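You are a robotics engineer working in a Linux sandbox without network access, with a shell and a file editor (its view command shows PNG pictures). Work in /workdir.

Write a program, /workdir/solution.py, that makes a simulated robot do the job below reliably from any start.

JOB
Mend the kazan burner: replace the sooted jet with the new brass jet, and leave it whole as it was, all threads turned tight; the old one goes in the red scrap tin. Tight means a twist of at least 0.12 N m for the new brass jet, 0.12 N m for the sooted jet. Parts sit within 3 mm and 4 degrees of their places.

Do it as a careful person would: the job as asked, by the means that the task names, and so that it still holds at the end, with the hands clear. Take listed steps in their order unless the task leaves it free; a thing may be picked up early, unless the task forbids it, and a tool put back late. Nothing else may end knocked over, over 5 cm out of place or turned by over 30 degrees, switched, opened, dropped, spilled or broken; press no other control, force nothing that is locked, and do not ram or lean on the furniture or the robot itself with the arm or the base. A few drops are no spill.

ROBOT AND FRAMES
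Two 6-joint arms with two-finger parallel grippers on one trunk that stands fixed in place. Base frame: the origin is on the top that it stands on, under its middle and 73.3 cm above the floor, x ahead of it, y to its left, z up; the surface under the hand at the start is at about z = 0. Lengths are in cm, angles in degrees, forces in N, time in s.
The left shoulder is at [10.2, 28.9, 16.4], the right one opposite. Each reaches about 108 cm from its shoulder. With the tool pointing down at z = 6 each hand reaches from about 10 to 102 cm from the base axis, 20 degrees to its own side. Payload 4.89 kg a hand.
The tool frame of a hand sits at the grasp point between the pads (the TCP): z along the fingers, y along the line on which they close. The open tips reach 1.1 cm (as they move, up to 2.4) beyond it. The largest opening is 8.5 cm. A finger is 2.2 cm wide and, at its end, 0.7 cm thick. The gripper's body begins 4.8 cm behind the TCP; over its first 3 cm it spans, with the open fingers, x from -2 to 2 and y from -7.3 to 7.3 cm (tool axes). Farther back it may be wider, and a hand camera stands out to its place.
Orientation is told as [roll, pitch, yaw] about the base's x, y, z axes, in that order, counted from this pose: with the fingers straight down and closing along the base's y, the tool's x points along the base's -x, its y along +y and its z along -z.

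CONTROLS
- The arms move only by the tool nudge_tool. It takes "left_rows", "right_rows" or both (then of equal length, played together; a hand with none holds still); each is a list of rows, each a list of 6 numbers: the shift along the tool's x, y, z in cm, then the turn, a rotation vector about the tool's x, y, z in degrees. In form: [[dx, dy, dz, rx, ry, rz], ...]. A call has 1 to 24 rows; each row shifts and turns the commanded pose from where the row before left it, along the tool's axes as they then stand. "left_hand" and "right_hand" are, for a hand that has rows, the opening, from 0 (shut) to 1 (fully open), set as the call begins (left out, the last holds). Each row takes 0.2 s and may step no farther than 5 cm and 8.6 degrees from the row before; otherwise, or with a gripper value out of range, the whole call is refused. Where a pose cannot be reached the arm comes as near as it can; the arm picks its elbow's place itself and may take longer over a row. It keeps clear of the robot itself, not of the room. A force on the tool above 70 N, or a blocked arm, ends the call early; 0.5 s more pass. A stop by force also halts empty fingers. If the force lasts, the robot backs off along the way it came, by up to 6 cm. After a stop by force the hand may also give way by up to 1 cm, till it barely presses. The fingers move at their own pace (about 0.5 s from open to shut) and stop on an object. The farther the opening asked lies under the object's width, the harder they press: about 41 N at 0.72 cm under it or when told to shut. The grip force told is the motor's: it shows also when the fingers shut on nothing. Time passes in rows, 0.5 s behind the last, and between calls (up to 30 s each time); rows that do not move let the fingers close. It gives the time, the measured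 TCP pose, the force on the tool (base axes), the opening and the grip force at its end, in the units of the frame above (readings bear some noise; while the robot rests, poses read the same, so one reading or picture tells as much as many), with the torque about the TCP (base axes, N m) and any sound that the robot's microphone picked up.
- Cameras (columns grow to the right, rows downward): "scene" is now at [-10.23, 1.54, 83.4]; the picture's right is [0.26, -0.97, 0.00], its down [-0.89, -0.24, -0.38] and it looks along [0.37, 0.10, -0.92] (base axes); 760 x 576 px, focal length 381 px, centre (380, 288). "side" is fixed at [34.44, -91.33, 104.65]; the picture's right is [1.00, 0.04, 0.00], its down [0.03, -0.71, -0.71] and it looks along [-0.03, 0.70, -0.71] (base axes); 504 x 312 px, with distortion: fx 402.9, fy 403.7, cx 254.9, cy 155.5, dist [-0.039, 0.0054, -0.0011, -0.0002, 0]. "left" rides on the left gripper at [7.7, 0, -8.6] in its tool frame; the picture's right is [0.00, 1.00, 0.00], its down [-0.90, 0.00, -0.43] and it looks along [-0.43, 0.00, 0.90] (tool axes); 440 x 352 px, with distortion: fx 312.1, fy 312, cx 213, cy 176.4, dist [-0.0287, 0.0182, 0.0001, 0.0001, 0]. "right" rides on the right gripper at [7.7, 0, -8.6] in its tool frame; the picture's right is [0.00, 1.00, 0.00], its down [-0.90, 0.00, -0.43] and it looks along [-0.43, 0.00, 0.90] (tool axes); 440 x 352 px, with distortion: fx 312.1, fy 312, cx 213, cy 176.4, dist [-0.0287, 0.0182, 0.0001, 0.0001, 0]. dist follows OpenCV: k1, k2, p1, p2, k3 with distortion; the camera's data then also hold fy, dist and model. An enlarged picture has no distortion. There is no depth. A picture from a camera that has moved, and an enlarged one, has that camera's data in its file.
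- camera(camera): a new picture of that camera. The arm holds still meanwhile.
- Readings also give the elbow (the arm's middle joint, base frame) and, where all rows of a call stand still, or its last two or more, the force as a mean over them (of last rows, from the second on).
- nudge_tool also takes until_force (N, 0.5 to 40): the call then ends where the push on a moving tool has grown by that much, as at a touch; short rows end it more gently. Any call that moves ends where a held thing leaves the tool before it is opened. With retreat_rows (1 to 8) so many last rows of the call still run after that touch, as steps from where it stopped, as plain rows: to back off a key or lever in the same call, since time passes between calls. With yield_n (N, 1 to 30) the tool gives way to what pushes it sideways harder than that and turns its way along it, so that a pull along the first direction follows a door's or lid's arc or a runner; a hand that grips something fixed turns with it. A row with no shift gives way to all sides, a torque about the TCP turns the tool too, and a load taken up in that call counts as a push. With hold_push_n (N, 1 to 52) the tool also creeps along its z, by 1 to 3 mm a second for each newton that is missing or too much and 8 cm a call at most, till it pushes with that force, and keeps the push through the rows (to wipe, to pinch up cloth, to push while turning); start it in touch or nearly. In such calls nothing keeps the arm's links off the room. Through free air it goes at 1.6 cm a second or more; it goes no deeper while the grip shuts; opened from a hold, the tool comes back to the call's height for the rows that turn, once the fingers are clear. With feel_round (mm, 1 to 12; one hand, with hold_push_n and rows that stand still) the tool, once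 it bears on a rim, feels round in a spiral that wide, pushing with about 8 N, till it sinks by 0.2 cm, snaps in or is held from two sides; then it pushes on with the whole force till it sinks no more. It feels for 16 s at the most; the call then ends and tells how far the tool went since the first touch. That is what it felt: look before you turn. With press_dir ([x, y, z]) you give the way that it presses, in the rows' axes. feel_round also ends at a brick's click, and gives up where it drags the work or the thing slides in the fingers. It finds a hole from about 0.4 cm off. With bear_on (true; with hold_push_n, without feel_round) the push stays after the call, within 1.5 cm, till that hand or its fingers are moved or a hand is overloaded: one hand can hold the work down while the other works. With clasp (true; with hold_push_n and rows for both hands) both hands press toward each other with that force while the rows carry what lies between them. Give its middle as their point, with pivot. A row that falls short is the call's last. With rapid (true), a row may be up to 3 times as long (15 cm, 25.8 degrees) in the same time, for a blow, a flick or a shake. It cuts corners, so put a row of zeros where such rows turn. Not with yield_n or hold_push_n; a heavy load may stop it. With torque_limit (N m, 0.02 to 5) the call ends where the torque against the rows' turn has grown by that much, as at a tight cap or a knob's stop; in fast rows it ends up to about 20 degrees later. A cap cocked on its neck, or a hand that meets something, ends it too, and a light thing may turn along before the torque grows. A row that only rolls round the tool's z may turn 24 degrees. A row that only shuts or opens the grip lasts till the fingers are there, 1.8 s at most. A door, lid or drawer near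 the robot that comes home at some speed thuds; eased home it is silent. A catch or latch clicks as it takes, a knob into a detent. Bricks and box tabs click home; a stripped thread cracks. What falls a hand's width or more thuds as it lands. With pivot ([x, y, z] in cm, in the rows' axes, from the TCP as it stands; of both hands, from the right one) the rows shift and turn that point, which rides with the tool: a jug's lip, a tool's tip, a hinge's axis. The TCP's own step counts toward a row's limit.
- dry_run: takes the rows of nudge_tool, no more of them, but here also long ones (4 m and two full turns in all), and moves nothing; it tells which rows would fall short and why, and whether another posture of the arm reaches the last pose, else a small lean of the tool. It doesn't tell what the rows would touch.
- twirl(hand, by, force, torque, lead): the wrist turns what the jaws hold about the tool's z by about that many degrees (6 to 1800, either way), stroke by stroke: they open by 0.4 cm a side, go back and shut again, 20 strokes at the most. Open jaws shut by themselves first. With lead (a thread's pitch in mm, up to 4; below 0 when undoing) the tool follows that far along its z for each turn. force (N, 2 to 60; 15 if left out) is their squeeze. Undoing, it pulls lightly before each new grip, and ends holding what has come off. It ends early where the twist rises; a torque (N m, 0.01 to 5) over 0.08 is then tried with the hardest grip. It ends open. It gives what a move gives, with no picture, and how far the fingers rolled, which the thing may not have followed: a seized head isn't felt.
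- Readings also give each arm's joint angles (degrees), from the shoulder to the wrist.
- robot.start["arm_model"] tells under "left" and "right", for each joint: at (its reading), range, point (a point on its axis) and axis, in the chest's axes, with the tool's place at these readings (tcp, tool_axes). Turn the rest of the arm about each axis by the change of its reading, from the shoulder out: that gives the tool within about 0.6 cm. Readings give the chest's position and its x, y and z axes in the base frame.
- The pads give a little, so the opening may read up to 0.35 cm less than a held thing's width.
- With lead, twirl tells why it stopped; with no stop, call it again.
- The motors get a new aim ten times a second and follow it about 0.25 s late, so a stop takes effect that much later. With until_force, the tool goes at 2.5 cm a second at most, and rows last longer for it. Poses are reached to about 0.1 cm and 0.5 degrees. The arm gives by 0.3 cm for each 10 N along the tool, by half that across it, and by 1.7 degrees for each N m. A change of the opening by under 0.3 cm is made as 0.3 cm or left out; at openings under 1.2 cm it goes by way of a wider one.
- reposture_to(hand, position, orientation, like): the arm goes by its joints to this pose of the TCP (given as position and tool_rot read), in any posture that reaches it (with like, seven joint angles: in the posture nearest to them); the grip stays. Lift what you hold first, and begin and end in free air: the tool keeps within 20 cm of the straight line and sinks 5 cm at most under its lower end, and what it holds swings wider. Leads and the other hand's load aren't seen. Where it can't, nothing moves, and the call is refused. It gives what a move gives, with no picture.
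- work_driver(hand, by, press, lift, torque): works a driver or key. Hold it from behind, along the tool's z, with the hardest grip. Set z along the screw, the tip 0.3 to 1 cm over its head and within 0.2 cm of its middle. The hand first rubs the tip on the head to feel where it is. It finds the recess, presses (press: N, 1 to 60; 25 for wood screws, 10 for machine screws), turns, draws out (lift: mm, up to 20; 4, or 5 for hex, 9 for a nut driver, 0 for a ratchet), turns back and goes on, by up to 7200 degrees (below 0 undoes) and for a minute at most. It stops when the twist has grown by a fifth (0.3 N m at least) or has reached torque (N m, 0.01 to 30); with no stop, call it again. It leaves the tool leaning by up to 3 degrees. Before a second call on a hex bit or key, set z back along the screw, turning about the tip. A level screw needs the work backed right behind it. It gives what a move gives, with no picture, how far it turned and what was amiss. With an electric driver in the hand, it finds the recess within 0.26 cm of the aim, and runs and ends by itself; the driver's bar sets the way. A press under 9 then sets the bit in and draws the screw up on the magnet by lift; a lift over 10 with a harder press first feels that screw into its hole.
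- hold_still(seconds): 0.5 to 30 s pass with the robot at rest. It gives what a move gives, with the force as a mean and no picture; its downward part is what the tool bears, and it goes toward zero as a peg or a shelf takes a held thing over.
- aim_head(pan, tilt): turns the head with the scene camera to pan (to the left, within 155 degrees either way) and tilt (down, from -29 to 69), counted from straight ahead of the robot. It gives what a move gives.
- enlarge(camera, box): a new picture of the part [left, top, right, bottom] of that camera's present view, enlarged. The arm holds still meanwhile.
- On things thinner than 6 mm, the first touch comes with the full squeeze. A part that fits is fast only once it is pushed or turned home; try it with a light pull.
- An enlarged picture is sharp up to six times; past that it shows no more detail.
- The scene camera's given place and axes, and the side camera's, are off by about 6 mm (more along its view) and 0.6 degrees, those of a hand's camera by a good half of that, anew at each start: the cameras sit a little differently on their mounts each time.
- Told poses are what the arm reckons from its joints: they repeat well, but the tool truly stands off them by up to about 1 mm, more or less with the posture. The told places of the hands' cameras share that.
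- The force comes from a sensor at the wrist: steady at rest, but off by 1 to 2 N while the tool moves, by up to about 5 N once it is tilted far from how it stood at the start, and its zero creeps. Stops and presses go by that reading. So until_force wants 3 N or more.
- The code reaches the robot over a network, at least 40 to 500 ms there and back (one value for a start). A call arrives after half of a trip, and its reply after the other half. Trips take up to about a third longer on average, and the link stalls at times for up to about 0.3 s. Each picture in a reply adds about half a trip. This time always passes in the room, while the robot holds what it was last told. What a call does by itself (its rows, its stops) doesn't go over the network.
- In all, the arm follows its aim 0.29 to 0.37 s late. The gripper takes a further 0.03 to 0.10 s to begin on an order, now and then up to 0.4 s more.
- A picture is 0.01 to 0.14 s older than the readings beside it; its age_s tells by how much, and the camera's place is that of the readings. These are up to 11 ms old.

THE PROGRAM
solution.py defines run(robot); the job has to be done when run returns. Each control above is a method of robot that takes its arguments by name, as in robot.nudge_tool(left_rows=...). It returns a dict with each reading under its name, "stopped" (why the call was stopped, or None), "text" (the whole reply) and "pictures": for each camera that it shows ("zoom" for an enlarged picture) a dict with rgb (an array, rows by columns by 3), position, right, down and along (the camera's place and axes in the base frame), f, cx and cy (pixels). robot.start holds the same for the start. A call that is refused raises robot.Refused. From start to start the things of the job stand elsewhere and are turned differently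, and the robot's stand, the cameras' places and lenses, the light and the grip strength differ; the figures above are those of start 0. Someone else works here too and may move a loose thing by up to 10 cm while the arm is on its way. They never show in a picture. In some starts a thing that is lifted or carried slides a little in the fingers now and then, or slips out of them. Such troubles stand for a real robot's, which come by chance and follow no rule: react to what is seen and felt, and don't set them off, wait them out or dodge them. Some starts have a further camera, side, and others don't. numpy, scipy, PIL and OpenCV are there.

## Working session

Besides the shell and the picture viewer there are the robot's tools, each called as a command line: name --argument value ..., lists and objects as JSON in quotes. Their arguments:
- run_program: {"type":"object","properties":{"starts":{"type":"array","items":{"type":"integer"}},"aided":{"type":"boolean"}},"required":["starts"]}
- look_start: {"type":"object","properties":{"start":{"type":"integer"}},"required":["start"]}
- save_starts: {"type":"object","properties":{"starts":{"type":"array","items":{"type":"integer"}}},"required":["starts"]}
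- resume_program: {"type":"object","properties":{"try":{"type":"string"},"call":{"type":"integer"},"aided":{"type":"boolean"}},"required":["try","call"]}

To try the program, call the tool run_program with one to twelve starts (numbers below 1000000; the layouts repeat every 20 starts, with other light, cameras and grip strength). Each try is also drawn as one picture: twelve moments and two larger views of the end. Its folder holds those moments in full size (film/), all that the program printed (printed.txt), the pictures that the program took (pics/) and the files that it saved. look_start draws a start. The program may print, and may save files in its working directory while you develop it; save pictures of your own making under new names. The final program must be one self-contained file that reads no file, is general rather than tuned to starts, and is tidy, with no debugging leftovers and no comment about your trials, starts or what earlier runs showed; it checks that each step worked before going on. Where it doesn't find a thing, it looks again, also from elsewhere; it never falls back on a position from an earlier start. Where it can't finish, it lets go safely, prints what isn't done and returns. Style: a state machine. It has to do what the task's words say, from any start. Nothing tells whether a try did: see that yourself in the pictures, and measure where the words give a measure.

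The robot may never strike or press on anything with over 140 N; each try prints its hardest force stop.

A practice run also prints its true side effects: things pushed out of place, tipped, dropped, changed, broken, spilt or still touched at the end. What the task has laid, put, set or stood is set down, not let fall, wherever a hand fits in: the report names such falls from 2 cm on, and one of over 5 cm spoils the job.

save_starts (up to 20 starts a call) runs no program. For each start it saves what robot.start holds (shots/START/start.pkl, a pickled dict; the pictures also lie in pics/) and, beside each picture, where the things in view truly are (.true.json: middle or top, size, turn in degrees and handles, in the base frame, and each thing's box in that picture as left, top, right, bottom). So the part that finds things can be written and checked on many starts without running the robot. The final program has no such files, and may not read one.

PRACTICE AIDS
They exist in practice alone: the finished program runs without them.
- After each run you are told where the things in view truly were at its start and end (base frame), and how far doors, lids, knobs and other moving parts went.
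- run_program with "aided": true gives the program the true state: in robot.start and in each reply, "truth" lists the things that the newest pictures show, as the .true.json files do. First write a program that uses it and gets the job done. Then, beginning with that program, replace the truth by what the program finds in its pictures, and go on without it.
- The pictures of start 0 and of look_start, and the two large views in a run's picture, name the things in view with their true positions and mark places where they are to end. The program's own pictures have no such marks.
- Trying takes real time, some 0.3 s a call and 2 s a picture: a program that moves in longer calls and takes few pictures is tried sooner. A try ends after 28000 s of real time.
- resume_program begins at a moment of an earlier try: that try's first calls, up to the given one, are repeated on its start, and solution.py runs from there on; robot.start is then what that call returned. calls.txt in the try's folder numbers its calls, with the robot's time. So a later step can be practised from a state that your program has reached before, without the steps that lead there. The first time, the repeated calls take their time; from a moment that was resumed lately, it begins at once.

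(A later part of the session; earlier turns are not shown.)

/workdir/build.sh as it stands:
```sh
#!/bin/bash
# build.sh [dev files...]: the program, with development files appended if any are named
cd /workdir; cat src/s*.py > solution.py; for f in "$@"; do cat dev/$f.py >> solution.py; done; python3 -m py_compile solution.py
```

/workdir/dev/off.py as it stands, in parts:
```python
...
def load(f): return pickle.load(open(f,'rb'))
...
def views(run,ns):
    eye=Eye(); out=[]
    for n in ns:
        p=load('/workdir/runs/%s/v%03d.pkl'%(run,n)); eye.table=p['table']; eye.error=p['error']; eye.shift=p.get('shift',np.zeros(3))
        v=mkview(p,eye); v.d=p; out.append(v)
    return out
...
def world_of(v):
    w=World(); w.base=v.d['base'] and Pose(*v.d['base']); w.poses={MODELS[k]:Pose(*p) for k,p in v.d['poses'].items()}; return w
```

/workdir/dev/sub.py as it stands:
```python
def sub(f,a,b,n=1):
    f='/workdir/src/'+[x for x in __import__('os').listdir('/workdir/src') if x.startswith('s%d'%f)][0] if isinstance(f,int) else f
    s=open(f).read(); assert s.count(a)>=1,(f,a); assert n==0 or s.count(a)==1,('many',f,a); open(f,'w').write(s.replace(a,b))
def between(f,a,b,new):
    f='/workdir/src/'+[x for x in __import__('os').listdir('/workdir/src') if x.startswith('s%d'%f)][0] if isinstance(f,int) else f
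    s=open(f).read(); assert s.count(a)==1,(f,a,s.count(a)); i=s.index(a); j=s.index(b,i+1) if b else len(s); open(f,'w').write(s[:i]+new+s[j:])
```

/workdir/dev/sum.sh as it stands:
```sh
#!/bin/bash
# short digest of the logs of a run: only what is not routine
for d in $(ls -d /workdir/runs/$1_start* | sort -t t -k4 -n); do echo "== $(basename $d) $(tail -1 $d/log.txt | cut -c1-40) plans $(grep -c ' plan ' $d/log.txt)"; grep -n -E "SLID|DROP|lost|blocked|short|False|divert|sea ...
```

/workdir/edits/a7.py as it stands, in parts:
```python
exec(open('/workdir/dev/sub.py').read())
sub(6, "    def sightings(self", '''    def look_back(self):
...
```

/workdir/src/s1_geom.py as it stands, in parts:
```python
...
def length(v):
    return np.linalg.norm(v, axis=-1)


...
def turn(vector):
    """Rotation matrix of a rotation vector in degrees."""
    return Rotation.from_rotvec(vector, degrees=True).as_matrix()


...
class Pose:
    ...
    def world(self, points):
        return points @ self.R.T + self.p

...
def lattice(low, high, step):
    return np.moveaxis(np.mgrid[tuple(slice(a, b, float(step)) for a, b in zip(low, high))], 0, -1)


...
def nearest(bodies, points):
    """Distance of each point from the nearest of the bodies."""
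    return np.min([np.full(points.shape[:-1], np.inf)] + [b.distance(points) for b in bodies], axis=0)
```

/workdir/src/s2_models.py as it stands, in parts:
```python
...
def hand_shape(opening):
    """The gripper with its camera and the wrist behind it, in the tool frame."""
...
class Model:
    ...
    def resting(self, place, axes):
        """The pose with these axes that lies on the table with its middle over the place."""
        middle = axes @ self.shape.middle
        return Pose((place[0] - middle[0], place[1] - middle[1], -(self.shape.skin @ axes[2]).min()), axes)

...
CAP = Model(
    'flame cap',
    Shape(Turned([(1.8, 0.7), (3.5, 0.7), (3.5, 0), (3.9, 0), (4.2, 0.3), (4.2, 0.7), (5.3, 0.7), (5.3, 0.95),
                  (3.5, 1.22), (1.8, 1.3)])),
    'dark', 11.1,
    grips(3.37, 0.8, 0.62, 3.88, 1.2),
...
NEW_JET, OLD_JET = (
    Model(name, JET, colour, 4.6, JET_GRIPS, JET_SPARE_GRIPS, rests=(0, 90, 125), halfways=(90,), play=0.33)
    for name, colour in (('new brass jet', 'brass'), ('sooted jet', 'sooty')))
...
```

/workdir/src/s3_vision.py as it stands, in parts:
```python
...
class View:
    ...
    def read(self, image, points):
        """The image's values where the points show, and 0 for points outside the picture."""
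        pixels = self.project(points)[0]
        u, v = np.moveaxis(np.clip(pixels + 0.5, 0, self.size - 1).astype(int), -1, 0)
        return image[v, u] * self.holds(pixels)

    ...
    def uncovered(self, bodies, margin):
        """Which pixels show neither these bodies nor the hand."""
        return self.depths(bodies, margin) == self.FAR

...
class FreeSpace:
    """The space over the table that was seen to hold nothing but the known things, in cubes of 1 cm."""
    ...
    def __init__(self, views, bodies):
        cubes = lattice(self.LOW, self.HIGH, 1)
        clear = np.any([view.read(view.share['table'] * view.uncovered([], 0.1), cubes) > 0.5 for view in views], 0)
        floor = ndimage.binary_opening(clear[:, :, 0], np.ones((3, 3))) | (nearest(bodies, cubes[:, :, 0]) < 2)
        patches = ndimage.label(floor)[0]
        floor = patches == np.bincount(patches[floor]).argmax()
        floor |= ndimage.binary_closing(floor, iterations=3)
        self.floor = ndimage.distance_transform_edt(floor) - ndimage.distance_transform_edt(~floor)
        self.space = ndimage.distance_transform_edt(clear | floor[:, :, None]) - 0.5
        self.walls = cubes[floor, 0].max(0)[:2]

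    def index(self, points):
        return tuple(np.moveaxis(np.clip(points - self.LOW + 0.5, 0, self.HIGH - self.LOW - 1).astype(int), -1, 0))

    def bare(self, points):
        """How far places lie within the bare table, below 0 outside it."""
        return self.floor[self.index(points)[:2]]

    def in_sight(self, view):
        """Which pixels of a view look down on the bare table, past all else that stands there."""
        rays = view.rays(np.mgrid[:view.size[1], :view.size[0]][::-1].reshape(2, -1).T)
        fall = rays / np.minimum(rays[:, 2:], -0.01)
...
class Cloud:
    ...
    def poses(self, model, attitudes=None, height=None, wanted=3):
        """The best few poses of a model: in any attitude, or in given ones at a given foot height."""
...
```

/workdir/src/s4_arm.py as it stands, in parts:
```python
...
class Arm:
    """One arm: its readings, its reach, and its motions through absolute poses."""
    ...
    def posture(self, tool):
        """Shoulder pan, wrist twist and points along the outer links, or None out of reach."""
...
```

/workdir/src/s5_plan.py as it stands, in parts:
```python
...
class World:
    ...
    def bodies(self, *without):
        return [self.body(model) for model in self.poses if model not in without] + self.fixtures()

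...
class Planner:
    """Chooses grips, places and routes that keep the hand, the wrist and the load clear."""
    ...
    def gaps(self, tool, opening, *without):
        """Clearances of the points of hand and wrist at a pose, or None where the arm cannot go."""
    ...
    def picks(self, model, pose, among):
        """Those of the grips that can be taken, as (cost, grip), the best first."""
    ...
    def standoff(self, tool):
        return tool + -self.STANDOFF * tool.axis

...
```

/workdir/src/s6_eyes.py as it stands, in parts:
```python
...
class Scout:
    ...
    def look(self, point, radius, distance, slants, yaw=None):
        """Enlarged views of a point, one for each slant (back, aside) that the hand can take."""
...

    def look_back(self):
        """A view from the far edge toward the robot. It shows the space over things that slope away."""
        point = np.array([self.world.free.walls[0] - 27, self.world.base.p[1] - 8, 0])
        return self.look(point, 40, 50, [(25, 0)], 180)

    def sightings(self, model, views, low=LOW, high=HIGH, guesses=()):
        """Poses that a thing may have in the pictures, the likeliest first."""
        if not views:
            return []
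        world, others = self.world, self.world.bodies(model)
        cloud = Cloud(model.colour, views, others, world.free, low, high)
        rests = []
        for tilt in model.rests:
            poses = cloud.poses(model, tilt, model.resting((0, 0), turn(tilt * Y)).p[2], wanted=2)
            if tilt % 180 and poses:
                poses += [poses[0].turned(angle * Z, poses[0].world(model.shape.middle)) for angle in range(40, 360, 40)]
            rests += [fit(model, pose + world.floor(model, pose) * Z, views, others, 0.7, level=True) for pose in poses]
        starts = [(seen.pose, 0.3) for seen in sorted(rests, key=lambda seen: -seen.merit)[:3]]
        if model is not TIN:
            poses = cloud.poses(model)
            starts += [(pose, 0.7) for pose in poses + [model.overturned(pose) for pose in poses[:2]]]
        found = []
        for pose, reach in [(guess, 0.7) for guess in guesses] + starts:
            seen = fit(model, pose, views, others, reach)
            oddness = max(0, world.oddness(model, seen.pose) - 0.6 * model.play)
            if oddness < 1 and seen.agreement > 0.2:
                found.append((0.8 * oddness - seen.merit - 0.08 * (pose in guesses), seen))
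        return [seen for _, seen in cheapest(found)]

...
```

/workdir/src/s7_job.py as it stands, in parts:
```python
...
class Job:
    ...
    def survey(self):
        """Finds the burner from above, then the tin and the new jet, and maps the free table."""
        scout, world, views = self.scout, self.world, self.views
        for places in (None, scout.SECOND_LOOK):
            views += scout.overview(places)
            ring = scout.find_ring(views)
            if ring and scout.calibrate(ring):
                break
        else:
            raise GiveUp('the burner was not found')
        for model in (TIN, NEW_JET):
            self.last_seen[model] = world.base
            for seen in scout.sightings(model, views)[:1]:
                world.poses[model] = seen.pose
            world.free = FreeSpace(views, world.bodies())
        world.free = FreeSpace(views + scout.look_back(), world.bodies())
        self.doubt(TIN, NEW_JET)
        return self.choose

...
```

View /workdir/tmp/a.png

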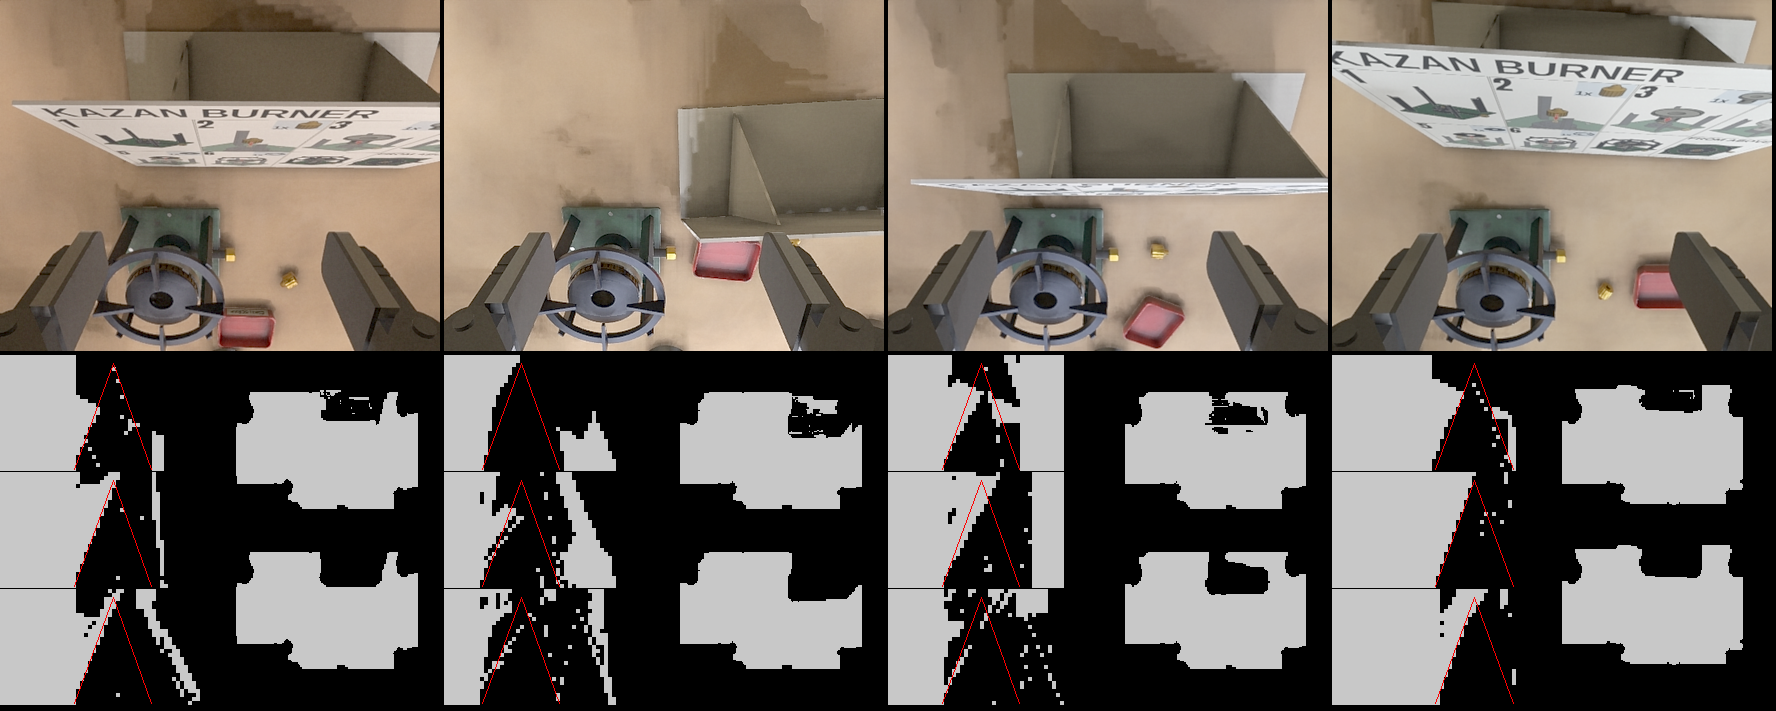

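```bash
cd /workdir && cat > edits/a8.py <<'EOF'
exec(open('/workdir/dev/sub.py').read())
between(6, "    def look_back(self):", "    def sightings(self", '''    def look_back(self):
        """A view back over the nearest clutter beyond the burner. It shows the space over a sloping face."""
        free, base = self.world.free, self.world.base.p
        places = lattice((base[0], -35, 0), (95, 45, 1), 1).reshape(-1, 3)
        foot = min(places[free.bare(places) < 0], key=lambda place: length(place - base))
        return self.look(np.array([min(foot[0] - 2, free.walls[0] - 27), foot[1] - 8, 0]), 40, 50, [(25, 0)], 180)

''')
sub(7, "        world.free = FreeSpace(views + scout.look_back(), world.bodies())\n", "        world.free.carve(scout.look_back())\n")
between(3, "        cubes = lattice(self.LOW, self.HIGH, 1)\n", "    def index(self", '''        cubes = lattice(self.LOW, self.HIGH, 1)
        self.clear = np.zeros(cubes.shape[:3], bool)
        self.carve(views)
        floor = ndimage.binary_opening(self.clear[:, :, 0], np.ones((3, 3))) | (nearest(bodies, cubes[:, :, 0]) < 2)
        patches = ndimage.label(floor)[0]
        floor = patches == np.bincount(patches[floor]).argmax()
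        floor |= ndimage.binary_closing(floor, iterations=3)
        self.floor = ndimage.distance_transform_edt(floor) - ndimage.distance_transform_edt(~floor)
        self.walls = cubes[floor, 0].max(0)[:2]
        self.clear[floor] = True
        self.carve([])

    def carve(self, views):
        """Frees the space through which these views see the table."""
        cubes = lattice(self.LOW, self.HIGH, 1)
        for view in views:
            self.clear |= view.read(view.share['table'] * view.uncovered([], 0.1), cubes) > 0.5
        self.space = ndimage.distance_transform_edt(self.clear) - 0.5

''')
EOF
python3 edits/a8.py; ./build.sh hook
```

```text
(no output)
```

run_program --starts '[1,7,9,11,14,15,17,19,2,3,4,5]' --aided true

```text
start 1: the program ran to its end; ended at 1295 s after 788 calls; force stops 0; side effects: none; picture: runs/045_start1/film.png
truly, at the start (base frame, cm): burner head middle [37.0, 15.0, 6.9], turned -90.0 degrees; brass flame ring middle [37.0, 15.0, 10.9], turned -90.0 degrees; flame cap middle [37.0, 15.0, 11.8], turned -90.0 degrees; kazan support ring middle [37.0, 15.0, 13.5], turned -90.0 degrees; new brass jet middle [25.0, 0.0, 1.2], turned -105.0 degrees; gorelka scrap top [29.0, -15.0, 0.4], turned -90.0 degrees; leaflet middle [60.0, -19.1, 13.3], turned -84.0 degrees; red scrap tin middle [29.0, -15.0, 1.3], turned -90.0 degrees
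truly, at the end (base frame, cm): burner head middle [37.0, 15.1, 6.9], turned -98.0 degrees; brass flame ring middle [37.0, 15.0, 10.9], turned -91.0 degrees; flame cap middle [37.0, 15.0, 11.8], turned -18.0 degrees; kazan support ring middle [8.0, -22.0, 1.7], turned -83.0 degrees; new brass jet middle [37.0, 15.0, 6.1], turned 103.0 degrees; sooted jet middle [28.9, -15.1, 1.9], turned -79.0 degrees; gorelka scrap top [29.0, -15.0, 0.4], turned -90.0 degrees; red scrap tin middle [29.0, -15.0, 1.3], turned -90.0 degrees
Stopped (support ring: no success with "its seat"). Not done: the support ring is not in its place.

start 7: the program ran to its end; ended at 1112 s after 494 calls; force stops 0; side effects: none; picture: runs/045_start7/film.png
truly, at the start (base frame, cm): burner head middle [32.0, 10.0, 6.9], turned -90.0 degrees; brass flame ring middle [32.0, 10.0, 10.9], turned -90.0 degrees; flame cap middle [32.0, 10.0, 11.8], turned -90.0 degrees; kazan support ring middle [32.0, 10.0, 13.5], turned -90.0 degrees; new brass jet middle [33.5, -21.9, 1.2], turned -52.0 degrees; gorelka scrap top [30.7, -10.4, 0.4], turned -97.0 degrees; leaflet middle [48.8, -22.5, 13.3], turned -87.0 degrees; red scrap tin middle [30.7, -10.4, 1.3], turned -97.0 degrees
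truly, at the end (base frame, cm): burner head middle [32.0, 10.0, 6.9], turned -90.0 degrees; brass flame ring middle [32.0, 10.0, 10.9], turned -89.0 degrees; flame cap middle [32.0, 9.9, 11.8], turned -88.0 degrees; kazan support ring middle [32.1, 10.0, 13.5], turned -90.0 degrees; new brass jet middle [32.0, 10.0, 6.1], turned 124.0 degrees; sooted jet middle [30.8, -10.5, 1.9], turned 120.0 degrees; gorelka scrap top [30.7, -10.4, 0.4], turned -97.0 degrees; red scrap tin middle [30.7, -10.4, 1.3], turned -97.0 degrees; leaflet middle [48.8, -22.5, 13.3], turned -87.0 degrees
The burner is whole again with the new jet tight, and the old jet is in the tin.

start 9: the program ran to its end; ended at 995 s after 489 calls; force stops 0; side effects: none; picture: runs/045_start9/film.png
truly, at the start (base frame, cm): burner head middle [32.0, 10.0, 6.9], turned -90.0 degrees; brass flame ring middle [32.0, 10.0, 10.9], turned -90.0 degrees; flame cap middle [32.0, 10.0, 11.8], turned -90.0 degrees; kazan support ring middle [32.0, 10.0, 13.5], turned -90.0 degrees; new brass jet middle [9.5, -3.7, 1.2], turned 35.0 degrees; sooted jet middle [32.0, 10.0, 6.1], turned -90.0 degrees; gorelka scrap top [22.2, -9.8, 0.4], turned 55.0 degrees; leaflet middle [56.6, -15.7, 13.3], turned -86.0 degrees; red scrap tin middle [22.2, -9.8, 1.3], turned 55.0 degrees
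truly, at the end (base frame, cm): burner head middle [32.0, 10.0, 6.9], turned -90.0 degrees; brass flame ring middle [32.1, 10.0, 10.9], turned -88.0 degrees; flame cap middle [31.9, 9.9, 11.8], turned -91.0 degrees; kazan support ring middle [31.9, 10.0, 13.5], turned -91.0 degrees; new brass jet middle [32.0, 10.0, 6.1], turned -166.0 degrees; sooted jet middle [22.1, -9.7, 1.9], turned 0.0 degrees; gorelka scrap top [22.2, -9.8, 0.4], turned 55.0 degrees; red scrap tin middle [22.2, -9.8, 1.3], turned 55.0 degrees; leaflet middle [56.6, -15.7, 13.3], turned -86.0 degrees
The burner is whole again with the new jet tight, and the old jet is in the tin.

start 11: the program ran to its end; ended at 949 s after 589 calls; force stops 0; side effects: none; picture: runs/045_start11/film.png
truly, at the start (base frame, cm): burner head middle [32.0, 10.0, 6.9], turned -90.0 degrees; brass flame ring middle [32.0, 10.0, 10.9], turned -90.0 degrees; flame cap middle [32.0, 10.0, 11.8], turned -90.0 degrees; kazan support ring middle [32.0, 10.0, 13.5], turned -90.0 degrees; new brass jet middle [13.0, 5.3, 1.2], turned 107.0 degrees; gorelka scrap top [13.7, -10.9, 0.4], turned 93.0 degrees; leaflet middle [54.5, -13.0, 13.3], turned -90.0 degrees
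truly, at the end (base frame, cm): burner head middle [32.1, 10.0, 6.9], turned -89.0 degrees; brass flame ring middle [32.1, 10.0, 10.9], turned -88.0 degrees; flame cap middle [58.1, 22.0, 0.7], turned 35.0 degrees; kazan support ring middle [59.9, 51.9, 1.7], turned -90.0 degrees; new brass jet middle [52.0, 38.0, 1.5], turned -33.0 degrees; gorelka scrap top [13.7, -10.9, 0.4], turned 93.0 degrees; leaflet middle [54.5, -13.0, 13.3], turned -90.0 degrees
Stopped (flame cap: no success with "the table"). Not done: the new jet is not tight on the burner; the old jet is not in the tin; the flame cap is not in its place; the support ring is not in its place.

start 14: the program ran to its end; ended at 1104 s after 555 calls; force stops 1, the hardest at 70 N; side effects: none; picture: runs/045_start14/film.png
truly, at the start (base frame, cm): burner head middle [32.0, 10.0, 6.9], turned -90.0 degrees; brass flame ring middle [32.0, 10.0, 10.9], turned -90.0 degrees; flame cap middle [32.0, 10.0, 11.8], turned -90.0 degrees; kazan support ring middle [32.0, 10.0, 13.5], turned -90.0 degrees; new brass jet middle [25.2, -11.4, 1.2], turned 130.0 degrees; gorelka scrap top [12.9, -4.0, 0.4], turned 88.0 degrees; leaflet middle [57.8, -6.3, 13.3], turned -90.0 degrees
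truly, at the end (base frame, cm): burner head middle [32.0, 9.9, 6.9], turned -94.0 degrees; brass flame ring middle [32.1, 9.9, 10.9], turned 164.0 degrees; flame cap middle [32.0, 9.8, 11.8], turned -90.0 degrees; kazan support ring middle [32.0, 9.9, 13.5], turned 180.0 degrees; new brass jet middle [32.0, 10.0, 6.1], turned -132.0 degrees; sooted jet middle [12.9, -3.9, 1.9], turned -30.0 degrees; gorelka scrap top [12.9, -4.0, 0.4], turned 88.0 degrees; red scrap tin middle [12.9, -4.0, 1.3], turned 88.0 degrees
The burner is whole again with the new jet tight, and the old jet is in the tin.

start 15: the program ran to its end; ended at 1224 s after 522 calls; force stops 0; side effects: none; picture: runs/045_start15/film.png
truly, at the start (base frame, cm): burner head middle [32.0, 10.0, 6.9], turned -90.0 degrees; brass flame ring middle [32.0, 10.0, 10.9], turned -90.0 degrees; flame cap middle [32.0, 10.0, 11.8], turned -90.0 degrees; kazan support ring middle [32.0, 10.0, 13.5], turned -90.0 degrees; new brass jet middle [32.0, -8.8, 1.2], turned -95.0 degrees; gorelka scrap top [14.1, -8.9, 0.4], turned -26.0 degrees; leaflet middle [52.8, -5.9, 13.3], turned -90.0 degrees
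truly, at the end (base frame, cm): burner head middle [32.0, 10.0, 6.9], turned -90.0 degrees; brass flame ring middle [32.0, 10.0, 10.9], turned -91.0 degrees; flame cap middle [32.0, 10.1, 11.8], turned -91.0 degrees; kazan support ring middle [32.0, 10.1, 13.5], turned -90.0 degrees; new brass jet middle [32.0, 10.0, 6.1], turned -74.0 degrees; sooted jet middle [14.1, -8.9, 1.9], turned 3.0 degrees; gorelka scrap top [14.1, -8.9, 0.4], turned -26.0 degrees; red scrap tin middle [14.1, -8.9, 1.3], turned -26.0 degrees
The burner is whole again with the new jet tight, and the old jet is in the tin.

start 17: the program ran to its end; ended at 1073 s after 485 calls; force stops 0; side effects: none; picture: runs/045_start17/film.png
truly, at the start (base frame, cm): burner head middle [37.0, 15.0, 6.9], turned -90.0 degrees; brass flame ring middle [37.0, 15.0, 10.9], turned -90.0 degrees; flame cap middle [37.0, 15.0, 11.8], turned -90.0 degrees; kazan support ring middle [37.0, 15.0, 13.5], turned -90.0 degrees; new brass jet middle [19.1, -2.4, 1.2], turned 170.0 degrees; gorelka scrap top [25.5, -12.0, 0.4], turned 76.0 degrees; leaflet middle [64.3, -7.3, 13.3], turned -86.0 degrees; red scrap tin middle [25.5, -12.0, 1.3], turned 76.0 degrees
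truly, at the end (base frame, cm): burner head middle [37.0, 15.0, 6.9], turned -91.0 degrees; brass flame ring middle [37.0, 15.0, 10.9], turned 40.0 degrees; flame cap middle [36.9, 14.9, 11.8], turned -91.0 degrees; kazan support ring middle [37.0, 15.1, 13.5], turned -90.0 degrees; new brass jet middle [37.0, 15.0, 6.1], turned -73.0 degrees; sooted jet middle [25.5, -12.0, 1.9], turned -79.0 degrees; gorelka scrap top [25.5, -12.0, 0.4], turned 76.0 degrees; red scrap tin middle [25.5, -12.0, 1.3], turned 76.0 degrees
The burner is whole again with the new jet tight, and the old jet is in the tin.

start 19: the program ran to its end; ended at 1036 s after 483 calls; force stops 0; side effects: none; picture: runs/045_start19/film.png
truly, at the start (base frame, cm): burner head middle [32.0, 10.0, 6.9], turned -90.0 degrees; brass flame ring middle [32.0, 10.0, 10.9], turned -90.0 degrees; flame cap middle [32.0, 10.0, 11.8], turned -90.0 degrees; kazan support ring middle [32.0, 10.0, 13.5], turned -90.0 degrees; new brass jet middle [41.7, -8.4, 1.2], turned -108.0 degrees; gorelka scrap top [12.4, -9.5, 0.4], turned 99.0 degrees; leaflet middle [60.8, -6.9, 13.3], turned -91.0 degrees
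truly, at the end (base frame, cm): burner head middle [32.0, 10.0, 6.9], turned -90.0 degrees; brass flame ring middle [32.0, 10.0, 10.9], turned -91.0 degrees; flame cap middle [32.0, 10.0, 11.8], turned -90.0 degrees; kazan support ring middle [32.0, 9.9, 13.5], turned -90.0 degrees; new brass jet middle [32.0, 10.0, 6.1], turned -121.0 degrees; sooted jet middle [12.4, -9.5, 1.9], turned 30.0 degrees; gorelka scrap top [12.4, -9.5, 0.4], turned 99.0 degrees; red scrap tin middle [12.4, -9.5, 1.3], turned 99.0 degrees
The burner is whole again with the new jet tight, and the old jet is in the tin.

start 2: the program ran to its end; ended at 961 s after 481 calls; force stops 0; side effects: none; picture: runs/045_start2/film.png
truly, at the start (base frame, cm): burner head middle [37.0, 15.0, 6.9], turned -90.0 degrees; brass flame ring middle [37.0, 15.0, 10.9], turned -90.0 degrees; flame cap middle [37.0, 15.0, 11.8], turned -90.0 degrees; kazan support ring middle [37.0, 15.0, 13.5], turned -90.0 degrees; new brass jet middle [27.5, -3.7, 1.2], turned 153.0 degrees; gorelka scrap top [29.0, -15.0, 0.4], turned -90.0 degrees; leaflet middle [65.1, 1.1, 13.3], turned -93.0 degrees
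truly, at the end (base frame, cm): burner head middle [46.1, 41.9, 3.9], turned -89.0 degrees; brass flame ring middle [44.0, -6.0, 0.9], turned -93.0 degrees; flame cap middle [68.1, 34.2, 0.7], turned -91.0 degrees; kazan support ring middle [36.0, 65.9, 1.7], turned -90.0 degrees; new brass jet middle [20.0, 0.0, 1.5], turned -19.0 degrees; sooted jet middle [29.0, -15.0, 1.9], turned -82.0 degrees; gorelka scrap top [29.0, -15.0, 0.4], turned -90.0 degrees; red scrap tin middle [29.0, -15.0, 1.3], turned -90.0 degrees
Stopped (new brass jet: no success with "its seat"). Not done: the new jet is not tight on the burner; the burner head is not in its place; the flame ring is not in its place; the flame cap is not in its place; the support ring is not in its place.

start 3: the program ran to its end; ended at 1125 s after 605 calls; force stops 0; side effects: none; picture: runs/045_start3/film.png
truly, at the start (base frame, cm): burner head middle [37.0, 5.0, 6.9], turned -90.0 degrees; brass flame ring middle [37.0, 5.0, 10.9], turned -90.0 degrees; flame cap middle [37.0, 5.0, 11.8], turned -90.0 degrees; kazan support ring middle [37.0, 5.0, 13.5], turned -90.0 degrees; new brass jet middle [24.5, -27.3, 1.2], turned -119.0 degrees; gorelka scrap top [20.4, -3.8, 0.4], turned 74.0 degrees; leaflet middle [62.7, -10.7, 13.3], turned -99.0 degrees
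truly, at the end (base frame, cm): burner head middle [37.0, 5.0, 6.9], turned -89.0 degrees; brass flame ring middle [37.0, 4.9, 10.9], turned -50.0 degrees; flame cap middle [37.1, 4.9, 11.8], turned 23.0 degrees; kazan support ring middle [36.9, 5.0, 13.5], turned -90.0 degrees; sooted jet middle [20.5, -3.7, 1.9], turned 30.0 degrees; gorelka scrap top [20.4, -3.8, 0.4], turned 74.0 degrees; red scrap tin middle [20.4, -3.8, 1.3], turned 74.0 degrees
The burner is whole again with the new jet tight, and the old jet is in the tin.

start 4: the program ran to its end; ended at 1200 s after 542 calls; force stops 0; side effects: none; picture: runs/045_start4/film.png
truly, at the start (base frame, cm): burner head middle [37.0, 5.0, 6.9], turned -90.0 degrees; brass flame ring middle [37.0, 5.0, 10.9], turned -90.0 degrees; flame cap middle [37.0, 5.0, 11.8], turned -90.0 degrees; kazan support ring middle [37.0, 5.0, 13.5], turned -90.0 degrees; new brass jet middle [39.5, -9.8, 1.2], turned 104.0 degrees; gorelka scrap top [20.4, -7.9, 0.4], turned -86.0 degrees; leaflet middle [63.5, -15.4, 13.3], turned -97.0 degrees
truly, at the end (base frame, cm): burner head middle [37.1, 5.0, 6.9], turned -90.0 degrees; brass flame ring middle [37.0, 5.0, 10.9], turned -92.0 degrees; flame cap middle [37.0, 5.2, 11.8], turned -89.0 degrees; kazan support ring middle [37.0, 5.0, 13.5], turned -90.0 degrees; new brass jet middle [37.0, 5.0, 6.1], turned -170.0 degrees; sooted jet middle [20.5, -7.9, 1.9], turned -58.0 degrees; gorelka scrap top [20.4, -7.9, 0.4], turned -86.0 degrees; red scrap tin middle [20.4, -7.9, 1.3], turned -86.0 degrees
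The burner is whole again with the new jet tight, and the old jet is in the tin.

start 5: the program ran to its end; ended at 1028 s after 461 calls; force stops 0; side effects: none; picture: runs/045_start5/film.png
truly, at the start (base frame, cm): burner head middle [37.0, 15.0, 6.9], turned -90.0 degrees; brass flame ring middle [37.0, 15.0, 10.9], turned -90.0 degrees; flame cap middle [37.0, 15.0, 11.8], turned -90.0 degrees; kazan support ring middle [37.0, 15.0, 13.5], turned -90.0 degrees; new brass jet middle [13.4, 4.7, 1.2], turned 82.0 degrees; gorelka scrap top [30.4, -10.1, 0.4], turned 175.0 degrees; leaflet middle [64.3, -15.6, 13.3], turned -85.0 degrees; red scrap tin middle [30.4, -10.1, 1.3], turned 175.0 degrees
truly, at the end (base frame, cm): burner head middle [37.1, 15.0, 6.9], turned -90.0 degrees; brass flame ring middle [37.0, 15.0, 10.9], turned -91.0 degrees; flame cap middle [37.0, 14.9, 11.8], turned -90.0 degrees; kazan support ring middle [37.1, 15.0, 13.5], turned -90.0 degrees; new brass jet middle [37.0, 15.0, 6.1], turned -133.0 degrees; sooted jet middle [30.4, -10.1, 1.9], turned -20.0 degrees; gorelka scrap top [30.4, -10.1, 0.4], turned 175.0 degrees; red scrap tin middle [30.4, -10.1, 1.3], turned 175.0 degrees; leaflet middle [64.3, -15.6, 13.3], turned -85.0 degrees
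The burner is whole again with the new jet tight, and the old jet is in the tin.
```

```bash
cd /workdir && cp -r src tmp/src_045; for s in 1 11 2; do echo == $s; grep -n "unreach\|short" runs/045_start$s/log.txt | tail -2 | cut -c1-420; tail -9 runs/045_start$s/log.txt | grep -v unreach | cut -c1-150; done
```

```text
== 1
308:        unreachable (6.19 -13.56 23.98) l20.9 s-141 left hand would fall short: row 10 (row 10: the arm would meet the robot's body; short by 0.3 cm and 2.0 degrees; no clear posture reaches the last pose from here; it does with the tool turned by [11.0, 10.0, 2.0] degrees about the base axes)
312:        short (14.74 -27.42 35.33) l21.1 s-155 want (14.70 -27.35 38.00) l20.7 s-155 [ 73.5  54.3   0.    4.6  38.5  95.  -80.6]
 1275 carry       support ring   the table cpu0.1  w 5.43 z 5.31
        stop touched (14.41 -21.56 3.05) l15.0 s-85 w 5.43 F [ 0.3 -0.4 -5.2] Tz -0.02 
 1281 set_down    support ring   the table cpu0.0  
        seen v80-81 support ring True (8.10 -21.98 -0.01) t0.2 y-84 ag 0.77 su 0.63 err (0.10 0.02 -0.00) true t0 rival t174 su 0.29
 1290 locate      support ring   its seat  cpu2.6  
give_up GiveUp('support ring: no success with "its seat"') 
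        short (14.74 -27.42 35.33) l21.1 s-155 want (14.70 -27.35 38.00) l20.7 s-155 [ 73.5  54.3   0.    4.6  38.5  95.  -80.6]
== 11
27:        unreachable (28.72 -24.74 2.67) l45.0 s30 left hand would fall short: row 2, 3, 8 (row 2: the arm would meet the robot's body; short by 2.7 cm and 0.0 degrees; no clear posture reaches the last pose from here; it does with the tool turned by [-9.0, -5.0, -11.0] degrees about the base axes)
28:        unreachable (29.26 -25.28 2.67) l45.0 s-120 left hand would fall short: row 5, 6, 10, 11 (row 5: the arm would meet the robot's body; short by 2.7 cm and 0.0 degrees; another posture of the arm reaches the last pose)
  906 locate      flame cap      the table cpu2.1  
  906 plan        flame cap      the table cpu1.9 lean 180 pick (59.76 24.81 2.48) l0.0 s-30 place (58.00 22.00 1.30) t180.0 y-165 
  922 grasp       flame cap      the table cpu0.2  w 3.88 z 2.49
  926 carry       flame cap      the table cpu0.0  w 3.88 z 4.04
        stop touched (59.73 24.87 2.46) l0.2 s-30 w 3.88 F [ 0.5  0.4 -2.9] Tz 0.03 
  932 set_down    flame cap      the table cpu0.0  
        seen v65-66 flame cap True (58.16 21.88 1.29) t179.3 y-97 ag 0.88 su 0.77 err (0.04 -0.12 -0.05) true t180 rival t1 su 0.58
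  944 locate      flame cap      the table cpu2.1  
give_up GiveUp('flame cap: no success with "the table"') 
== 2
  919 plan        new brass jet  the table cpu0.1  
  919 plan        new brass jet  the table cpu0.9 lean 45 pick (21.27 -0.76 2.67) l45.0 s-31 place (20.00 0.00 0.00) t0.0 y-1 
  934 grasp       new brass jet  the table cpu0.1  w 2.32 z 2.74
  938 carry       new brass jet  the table cpu0.0  w 2.32 z 4.21
        stop touched (21.25 -0.79 2.73) l45.2 s-31 w 2.32 F [-1.3 -0.4  1.7] Tz -0.11 
  944 set_down    new brass jet  the table cpu0.0  
        seen v55-56 new brass jet True (20.00 -0.00 -0.06) t1.0 y-1 ag 0.92 su 0.65 err (-0.05 0.01 -0.00) true t0 rival t125 su 0.55
  953 locate      new brass jet  its seat  cpu3.1  
give_up GiveUp('new brass jet: no success with "its seat"') 
```

```bash
cd /workdir && grep -h "unreach" runs/045_start*/log.txt | sed 's/.*s-\?[0-9]* [Dd]ry/dry/; s/[0-9.-]\+/N/g' | cut -c1-260 | sort | uniq -c | sort -rn | head -8; for s in 14 3 4 15; do dev/sum.sh 045 120 30 | sed -n "/start$s /,/^==/p" | grep -v "unreach" | head -14; done
```

```text
     31         unreachable (N N N) lN sN left hand would fall short: row N (row N: the arm would meet the robot's body; short by N cm and N degrees; no clear posture reaches the last pose from here; it does with the tool turned by [N, N, N] degrees about the base axe
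     23         unreachable (N N N) lN sN left hand would fall short: row N, N, N, N (row N: the arm would meet the other arm; short by N cm and N degrees; another posture of the arm reaches the last pose)
     17         unreachable (N N N) lN sN left hand would fall short: row N, N, N (row N: the arm would meet the other arm; short by N cm and N degrees; another posture of the arm reaches the last pose)
     17         unreachable (N N N) lN sN left hand would fall short: row N, N (row N: the arm would meet the robot's body; short by N cm and N degrees; no clear posture reaches the last pose from here; it does with the tool turned by [N, N, N] degrees about the base 
     12         unreachable (N N N) lN sN left hand would fall short: row N, N, N (row N: the arm would meet the robot's body; short by N cm and N degrees; no clear posture reaches the last pose from here; it does with the tool turned by [N, N, N] degrees about the ba
      8         unreachable (N N N) lN sN left hand would fall short: row N, N, N (row N: the arm would meet the other arm; short by N cm and N degrees; no clear posture reaches the last pose from here; it does with the tool turned by [N, N, N] degrees about the base 
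      7         unreachable (N N N) lN sN left hand would fall short: row N, N, N, N, N, N (row N: the arm would meet the other arm; short by N cm and N degrees; no clear posture reaches the last pose from here)
      3         unreachable (N N N) lN sN left hand would fall short: row N, N, N, N, N, N, N, N (row N: the arm would meet the robot's body; short by N cm and N degrees; no clear posture reaches the last pose from here; it does with the tool turned by [N, N, N] degre
== 045_start14  1104 finish      sooted jet     its sea plans 16
42: stop lost (31.95 23.42 16.91) l0.1 s-0 w 0.0 F [ 0.1 -0.1 0.1] Tz 0.0 
47: 332 search flame ring the table cpu4.9 
134: stop lost (42.82 28.60 5.73) l0.3 s0 w 0.0 F [-3.4 -1.5 16.9] Tz 0.0 
139: 1026 search support ring its seat cpu4.3 
141: stop blocked (42.66 31.14 2.97) l0.7 s-0 w 5.36 F [-1.3 1.5 5. ] Tz -0.04 stopped in row 1 (left hand): the force o
== 045_start15  1223 finish      sooted jet     its sea plans 15
== 045_start3  1125 finish      sooted jet     its sea plans 18
63: stop lost (37.25 5.70 18.30) l0.3 s-15 w 0.0 F [ 0.2 -0.1 0.5] Tz 0.01 
68: 376 search flame ring the table cpu3.6 
146: stop lost (53.77 20.11 4.37) l0.1 s-0 w 0.0 F [-0.2 0.2 0.6] Tz 0.02 
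151: 990 search flame cap its seat cpu4.1 
== 045_start4  1200 finish      sooted jet     its sea plans 15
== 045_start4  1200 finish      sooted jet     its sea plans 15
71: seen v33-34 sooted jet False None err true t0 
74: 698 search sooted jet the tin cpu6.6 
== 045_start5  1028 finish      sooted jet     its sea plans 12
== 045_start15  1223 finish      sooted jet     its sea plans 15
10: seen v15-16 new brass jet False None err true t90 
13: 193 search new brass jet the table cpu8.2 
== 045_start17  1073 finish      sooted jet     its sea plans 13
```

```bash
cd /workdir && grep -n -m1 -A22 "plan        support ring   its seat\|plan        support ring   the table cpu[0-9.]* *$" runs/045_start1/log.txt | cut -c1-230; echo; grep -n -m1 -B3 -A8 "plan        new brass jet  the table cpu[0-9.]* *$" runs/045_start2/log.txt | cut -c1-230; echo;  grep -n -m1 -B6 -A16 "stop lost" runs/045_start11/log.txt | cut -c1-170
```

```text
117:  895 plan        support ring   the table cpu0.1  
118-  895 plan        support ring   the table cpu0.4 lean 15 pick (14.43 -22.38 2.83) l15.0 s-90 place (8.00 -22.00 0.00) t0.0 y-90 
119-  910 grasp       support ring   the table cpu0.2  w 5.41 z 3.03
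120-  913 carry       support ring   the table cpu0.1  w 5.41 z 5.37
121-        stop touched (14.35 -22.30 3.05) l15.0 s-90 w 5.41 F [ 0.4 -0.4 -4.5] Tz 0.0 
122-  920 set_down    support ring   the table cpu0.0  
123-        seen v58-59 support ring True (8.04 -22.00 -0.05) t0.2 y-90 ag 0.81 su 0.67 err (0.04 0.00 -0.00) true t0 rival t176 su 0.30
124-  928 locate      support ring   its seat  cpu2.1  
125-        unreachable (36.91 8.68 14.66) l0.0 s-0 left hand would fall short: row 3, 4, 5, 6 (row 3: the arm would meet the other arm; short by 2.0 cm and 28.0 degrees; another posture of the arm reaches the last pose)
126-        unreachable (36.91 8.68 14.66) l0.0 s-180 left hand would fall short: row 1, 2, 3 (row 1: the arm would meet the other arm; short by 2.4 cm and 7.0 degrees; another posture of the arm reaches the last pose)
127-        unreachable (30.61 15.08 14.66) l0.0 s-90 left hand would fall short: row 3, 4, 5, 6 (row 3: the arm would meet the other arm; short by 2.0 cm and 28.0 degrees; another posture of the arm reaches the last pose)
128-  928 plan        support ring   the table cpu0.1  
129-  928 plan        support ring   the table cpu0.5 lean 15 pick (14.39 -22.17 2.83) l15.0 s-90 place (8.00 -22.00 0.00) t0.0 y-90 
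130-  940 grasp       support ring   the table cpu0.1  w 5.41 z 3.02
131-  944 carry       support ring   the table cpu0.1  w 5.41 z 5.30
132-        stop touched (14.34 -22.12 3.07) l14.8 s-90 w 5.41 F [ 0.2 -0.9 -5.3] Tz -0.02 
133-  950 set_down    support ring   the table cpu0.0  
134-        unreachable (6.19 -13.56 23.98) l20.9 s-141 left hand would fall short: row 9 (row 9: the arm would meet the robot's body; short by 0.6 cm and 3.0 degrees; no clear posture reaches the last pose from here; it does with
135-        unreachable (6.19 -13.56 23.98) l20.9 s-141 left hand would fall short: row 9 (row 9: the arm would meet the robot's body; short by 0.6 cm and 3.0 degrees; no clear posture reaches the last pose from here; it does with
136-        unreachable (6.19 -13.56 23.98) l20.9 s-141 left hand would fall short: row 9 (row 9: the arm would meet the robot's body; short by 0.5 cm and 1.0 degrees; no clear posture reaches the last pose from here; it does with
137-        unreachable (6.19 -13.56 23.98) l20.9 s-141 left hand would fall short: row 10, 11 (row 10: the arm would meet the robot's body; short by 2.2 cm and 0.0 degrees; no clear posture reaches the last pose from here; it doe
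138-        unreachable (6.19 -13.56 23.98) l20.9 s-141 left hand would fall short: row 9, 10, 11 (row 9: the arm would meet the robot's body; short by 0.6 cm and 1.0 degrees; no clear posture reaches the last pose from here; it d
139-        unreachable (6.19 -13.56 23.98) l20.9 s-141 left hand would fall short: row 10, 11 (row 10: the arm would meet the robot's body; short by 2.0 cm and 0.0 degrees; no clear posture reaches the last pose from here; it doe

54-  515 locate      sooted jet     the tin   cpu3.4  
55-        seen v29-30 new brass jet True (21.97 0.05 -0.03) t0.8 y-2 ag 0.91 su 0.65 err (-0.06 0.04 -0.00) true t0 rival t127 su 0.54
56-  528 locate      new brass jet  its seat  cpu3.1  
57:  528 plan        new brass jet  the table cpu0.0  
58-  528 plan        new brass jet  the table cpu0.9 lean 45 pick (22.94 -1.04 2.67) l45.0 s-47 place (22.00 0.00 0.00) t0.0 y-2 
59-  548 grasp       new brass jet  the table cpu0.2  w 4.00 z 5.23
60-        seen v31-34 new brass jet True (20.38 -6.09 -0.11) t0.7 y67 ag 0.91 su 0.65 err (-0.07 0.04 -0.00) true t0 rival t135 su 0.44
61-  570 locate      new brass jet  the table cpu5.2  
62-  570 plan        new brass jet  the table cpu0.1  
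63-  570 plan        new brass jet  the table cpu1.0 lean 45 pick (21.59 -6.84 2.67) l45.0 s-32 place (20.00 0.00 0.00) t0.0 y-2 
64-  585 grasp       new brass jet  the table cpu0.1  w 2.36 z 2.69
65-  589 carry       new brass jet  the table cpu0.1  w 2.36 z 4.23

9-        stop touched (13.65 5.45 4.76) l14.9 s-20 w 0.0 F [-0.4 -0.9  0.9] Tz -0.02 
10-  142 drag        new brass jet  the table cpu6.5  
11-        seen v15-16 new brass jet True (13.54 4.89 1.96) t123.4 y122 ag 0.85 su 0.69 err (0.09 -0.07 -0.02) true t125 rival t30 su 0.59
12-  153 locate      new brass jet  the table cpu3.9  
13-  153 plan        new brass jet  the table cpu4.5 lean 110 pick (13.43 6.20 3.20) l18.8 s-75 place (42.75 44.70 1.19) t90.0 y135 
14-  176 grasp       new brass jet  the table cpu0.2  w 2.40 z 3.15
15:        stop lost (20.66 8.44 19.79) l14.5 s-73 w 0.0 F [-0.7 -1.1 -0.7] Tz -0.01 
16-  182 carry       new brass jet  the table cpu2.3  w 0.00 z 19.79
17-  184 dropped     new brass jet  the table cpu0.0  
18-  184 locate      new brass jet  the table cpu0.0  
19-        seen v20-21 new brass jet True (25.48 -11.16 1.17) t90.8 y23 ag 0.93 su 0.82 err (0.05 -0.15 -0.01) true t90 rival t12 su 0.64
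20-  213 search      new brass jet  the table cpu7.6  
21-        seen v22-23 support ring True (32.05 9.86 11.76) t0.2 y-89 ag 0.92 su 0.81 err (0.06 -0.13 -0.00) true t0 rival t180 su 0.60
22-  227 locate      support ring   the table cpu2.3  
23-        seen v24-25 scrap tin True (13.86 -11.05 0.09) t3.7 y94 ag 0.61 su 0.62 err (0.09 -0.16 -0.05) true t0 
24-  238 locate      scrap tin      the table cpu1.1  
25-        unreachable (29.26 -25.28 2.67) l45.0 s-120 left hand would fall short: row 5, 6, 9, 10 (row 5: the arm would meet the other arm; short by 5.1 cm and 0.0 degre
26-        unreachable (28.72 -24.74 2.67) l45.0 s-150 left hand would fall short: row 5, 6, 10 (row 5: the arm would meet the other arm; short by 5.1 cm and 0.0 degrees;
27-        unreachable (28.72 -24.74 2.67) l45.0 s30 left hand would fall short: row 2, 3, 8 (row 2: the arm would meet the robot's body; short by 2.7 cm and 0.0 degrees;
28-        unreachable (29.26 -25.28 2.67) l45.0 s-120 left hand would fall short: row 5, 6, 10, 11 (row 5: the arm would meet the robot's body; short by 2.7 cm and 0.0 d
29-  238 plan        new brass jet  the table cpu3.7 lean 90 pick (26.18 -11.93 2.80) l10.0 s-32 place (51.25 35.30 1.19) t90.0 y-15 
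30-  257 grasp       new brass jet  the table cpu0.2  w 2.36 z 2.82
31-  275 carry       new brass jet  the table cpu3.0  w 2.36 z 4.83
```

```bash
cd /workdir && grep -n -A8 "stop lost" runs/045_start11/log.txt | tail -10 | cut -c1-150; cat > tmp/e.py <<'EOF'
exec(open('dev/off.py').read())
class Rb: pass
rb=Rb(); rb.start=load('shots/0/start.pkl'); Arm.reaches=lambda s,p: True
def setup(run,n):
    v=views(run,[n]); w=world_of(v[-1]); fs=FreeSpace.__new__(FreeSpace); vars(fs).update(load('runs/%s/free.pkl'%run)); w.free=fs
    return w,Planner(Arm(rb,'left'),w)
def why(pl,m,tool,op):
    worst=None; back=pl.standoff(tool)
    for k,t in enumerate((tool,back,back+4*Z,back+9*Z)):
        gp=pl.gaps(t,op,m)
        if gp is None: return (-99,k)
        i=gp.argmin(); sk=hand_shape(op).skin
        if worst is None or gp[i]<worst[0]: worst=(round(gp[i],2),k,sk[i].round(1) if i<len(sk) else 'link',t.world(sk[i]).round(1) if i<len(sk) else pl.arm.posture(t).links[i-len(sk)].round())
    return worst
if __name__=='__main__':
    w,pl=setup('045_start2',30); m=NEW_JET
    for g in m.straight_grips[:4]: print(why(pl,m,w.poses[m]@g.tool,g.opening))
    print((w.free.space[10:26,70:90:2,26]).round().astype(int))
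    w,pl=setup('045_start11',66); m=CAP; w.poses[m]=m.resting((58,22),turn(180*Y))
    from collections import Counter
    print(Counter(g.lean for c,g in pl.picks(m,w.poses[m],m.spare_grips)))
    for lean in (125,150):
        r=[why(pl,m,w.poses[m]@g.tool,round(g.width+.6,1)) for g in m.spare_grips if g.lean==lean]; print(lean,max(r,key=lambda a:a[0]))
EOF
python3 tmp/e.py
```

```text
--
59:        stop lost (36.87 23.16 17.45) l0.5 s1 w 0.0 F [ 0.1 -0.3 -0.3] Tz -0.01 
60-  434 carry       flame cap      the table cpu2.1  w 0.00 z 17.45
61-  436 dropped     flame cap      the table cpu0.0  
62-  436 locate      flame cap      the table cpu0.0  
63-        seen v37-38 flame cap True (36.17 28.99 1.23) t179.5 y174 ag 0.87 su 0.77 err (0.06 -0.09 -0.05) true t180 rival t1 su 0.59
64-  460 search      flame cap      the table cpu4.2  
65-        seen v39-40 flame ring True (32.21 9.84 9.91) t0.2 y-89 ag 0.86 su 0.72 err (0.09 -0.14 -0.00) true t0 rival t180 su 0.71
66-  472 locate      flame ring     the table cpu1.7  
67-  472 plan        flame cap      the table cpu1.8 lean 180 pick (36.24 32.38 2.48) l0.0 s-1 place (58.00 22.00 1.30) t180.0 y-165 
(np.float64(-1.28), 0, 'link', array([16.,  8., 27.]))
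(np.float64(-1.28), 0, 'link', array([16.,  8., 27.]))
(np.float64(-1.28), 0, 'link', array([16.,  8., 27.]))
(np.float64(-1.28), 0, 'link', array([16.,  8., 27.]))
[[ 7  6  6  6  6  6  6  6  6  6]
 [ 8  7  6  7  8  8  8  8  8  8]
 [ 8  8  8  8  8  8  8  8  8  8]
 [ 9  9  8  9  9 10 10 10 10 10]
 [10 10 10 10 10 10 10 10 10 10]
 [11 11 10 11 11 12 12 12 12 12]
 [12 12 12 12 12 12 12 12 12 12]
 [13 13 12 13 13 14 14 14 14 14]
 [14 14 14 14 14 14 14 14 14 14]
 [15 15 14 15 15 16 16 16 16 16]
 [16 16 16 16 16 16 16 16 16 16]
 [17 17 16 17 17 18 18 18 18 18]
 [18 18 18 18 18 18 18 18 18 18]
 [19 19 18 19 19 19 20 20 20 18]
 [20 20 20 20 20 20 20 20 20 19]
 [21 21 20 21 21 21 22 22 21 19]]
Counter({180: 44, 150: 38, 125: 11})
125 (np.float64(0.16), 0, array([-1.1,  2.2,  2.2]), array([52.5, 22. ,  0.2]))
150 (np.float64(0.17), 0, array([-1.1,  2.8,  2.2]), array([51.8, 22.1,  0.2]))
```

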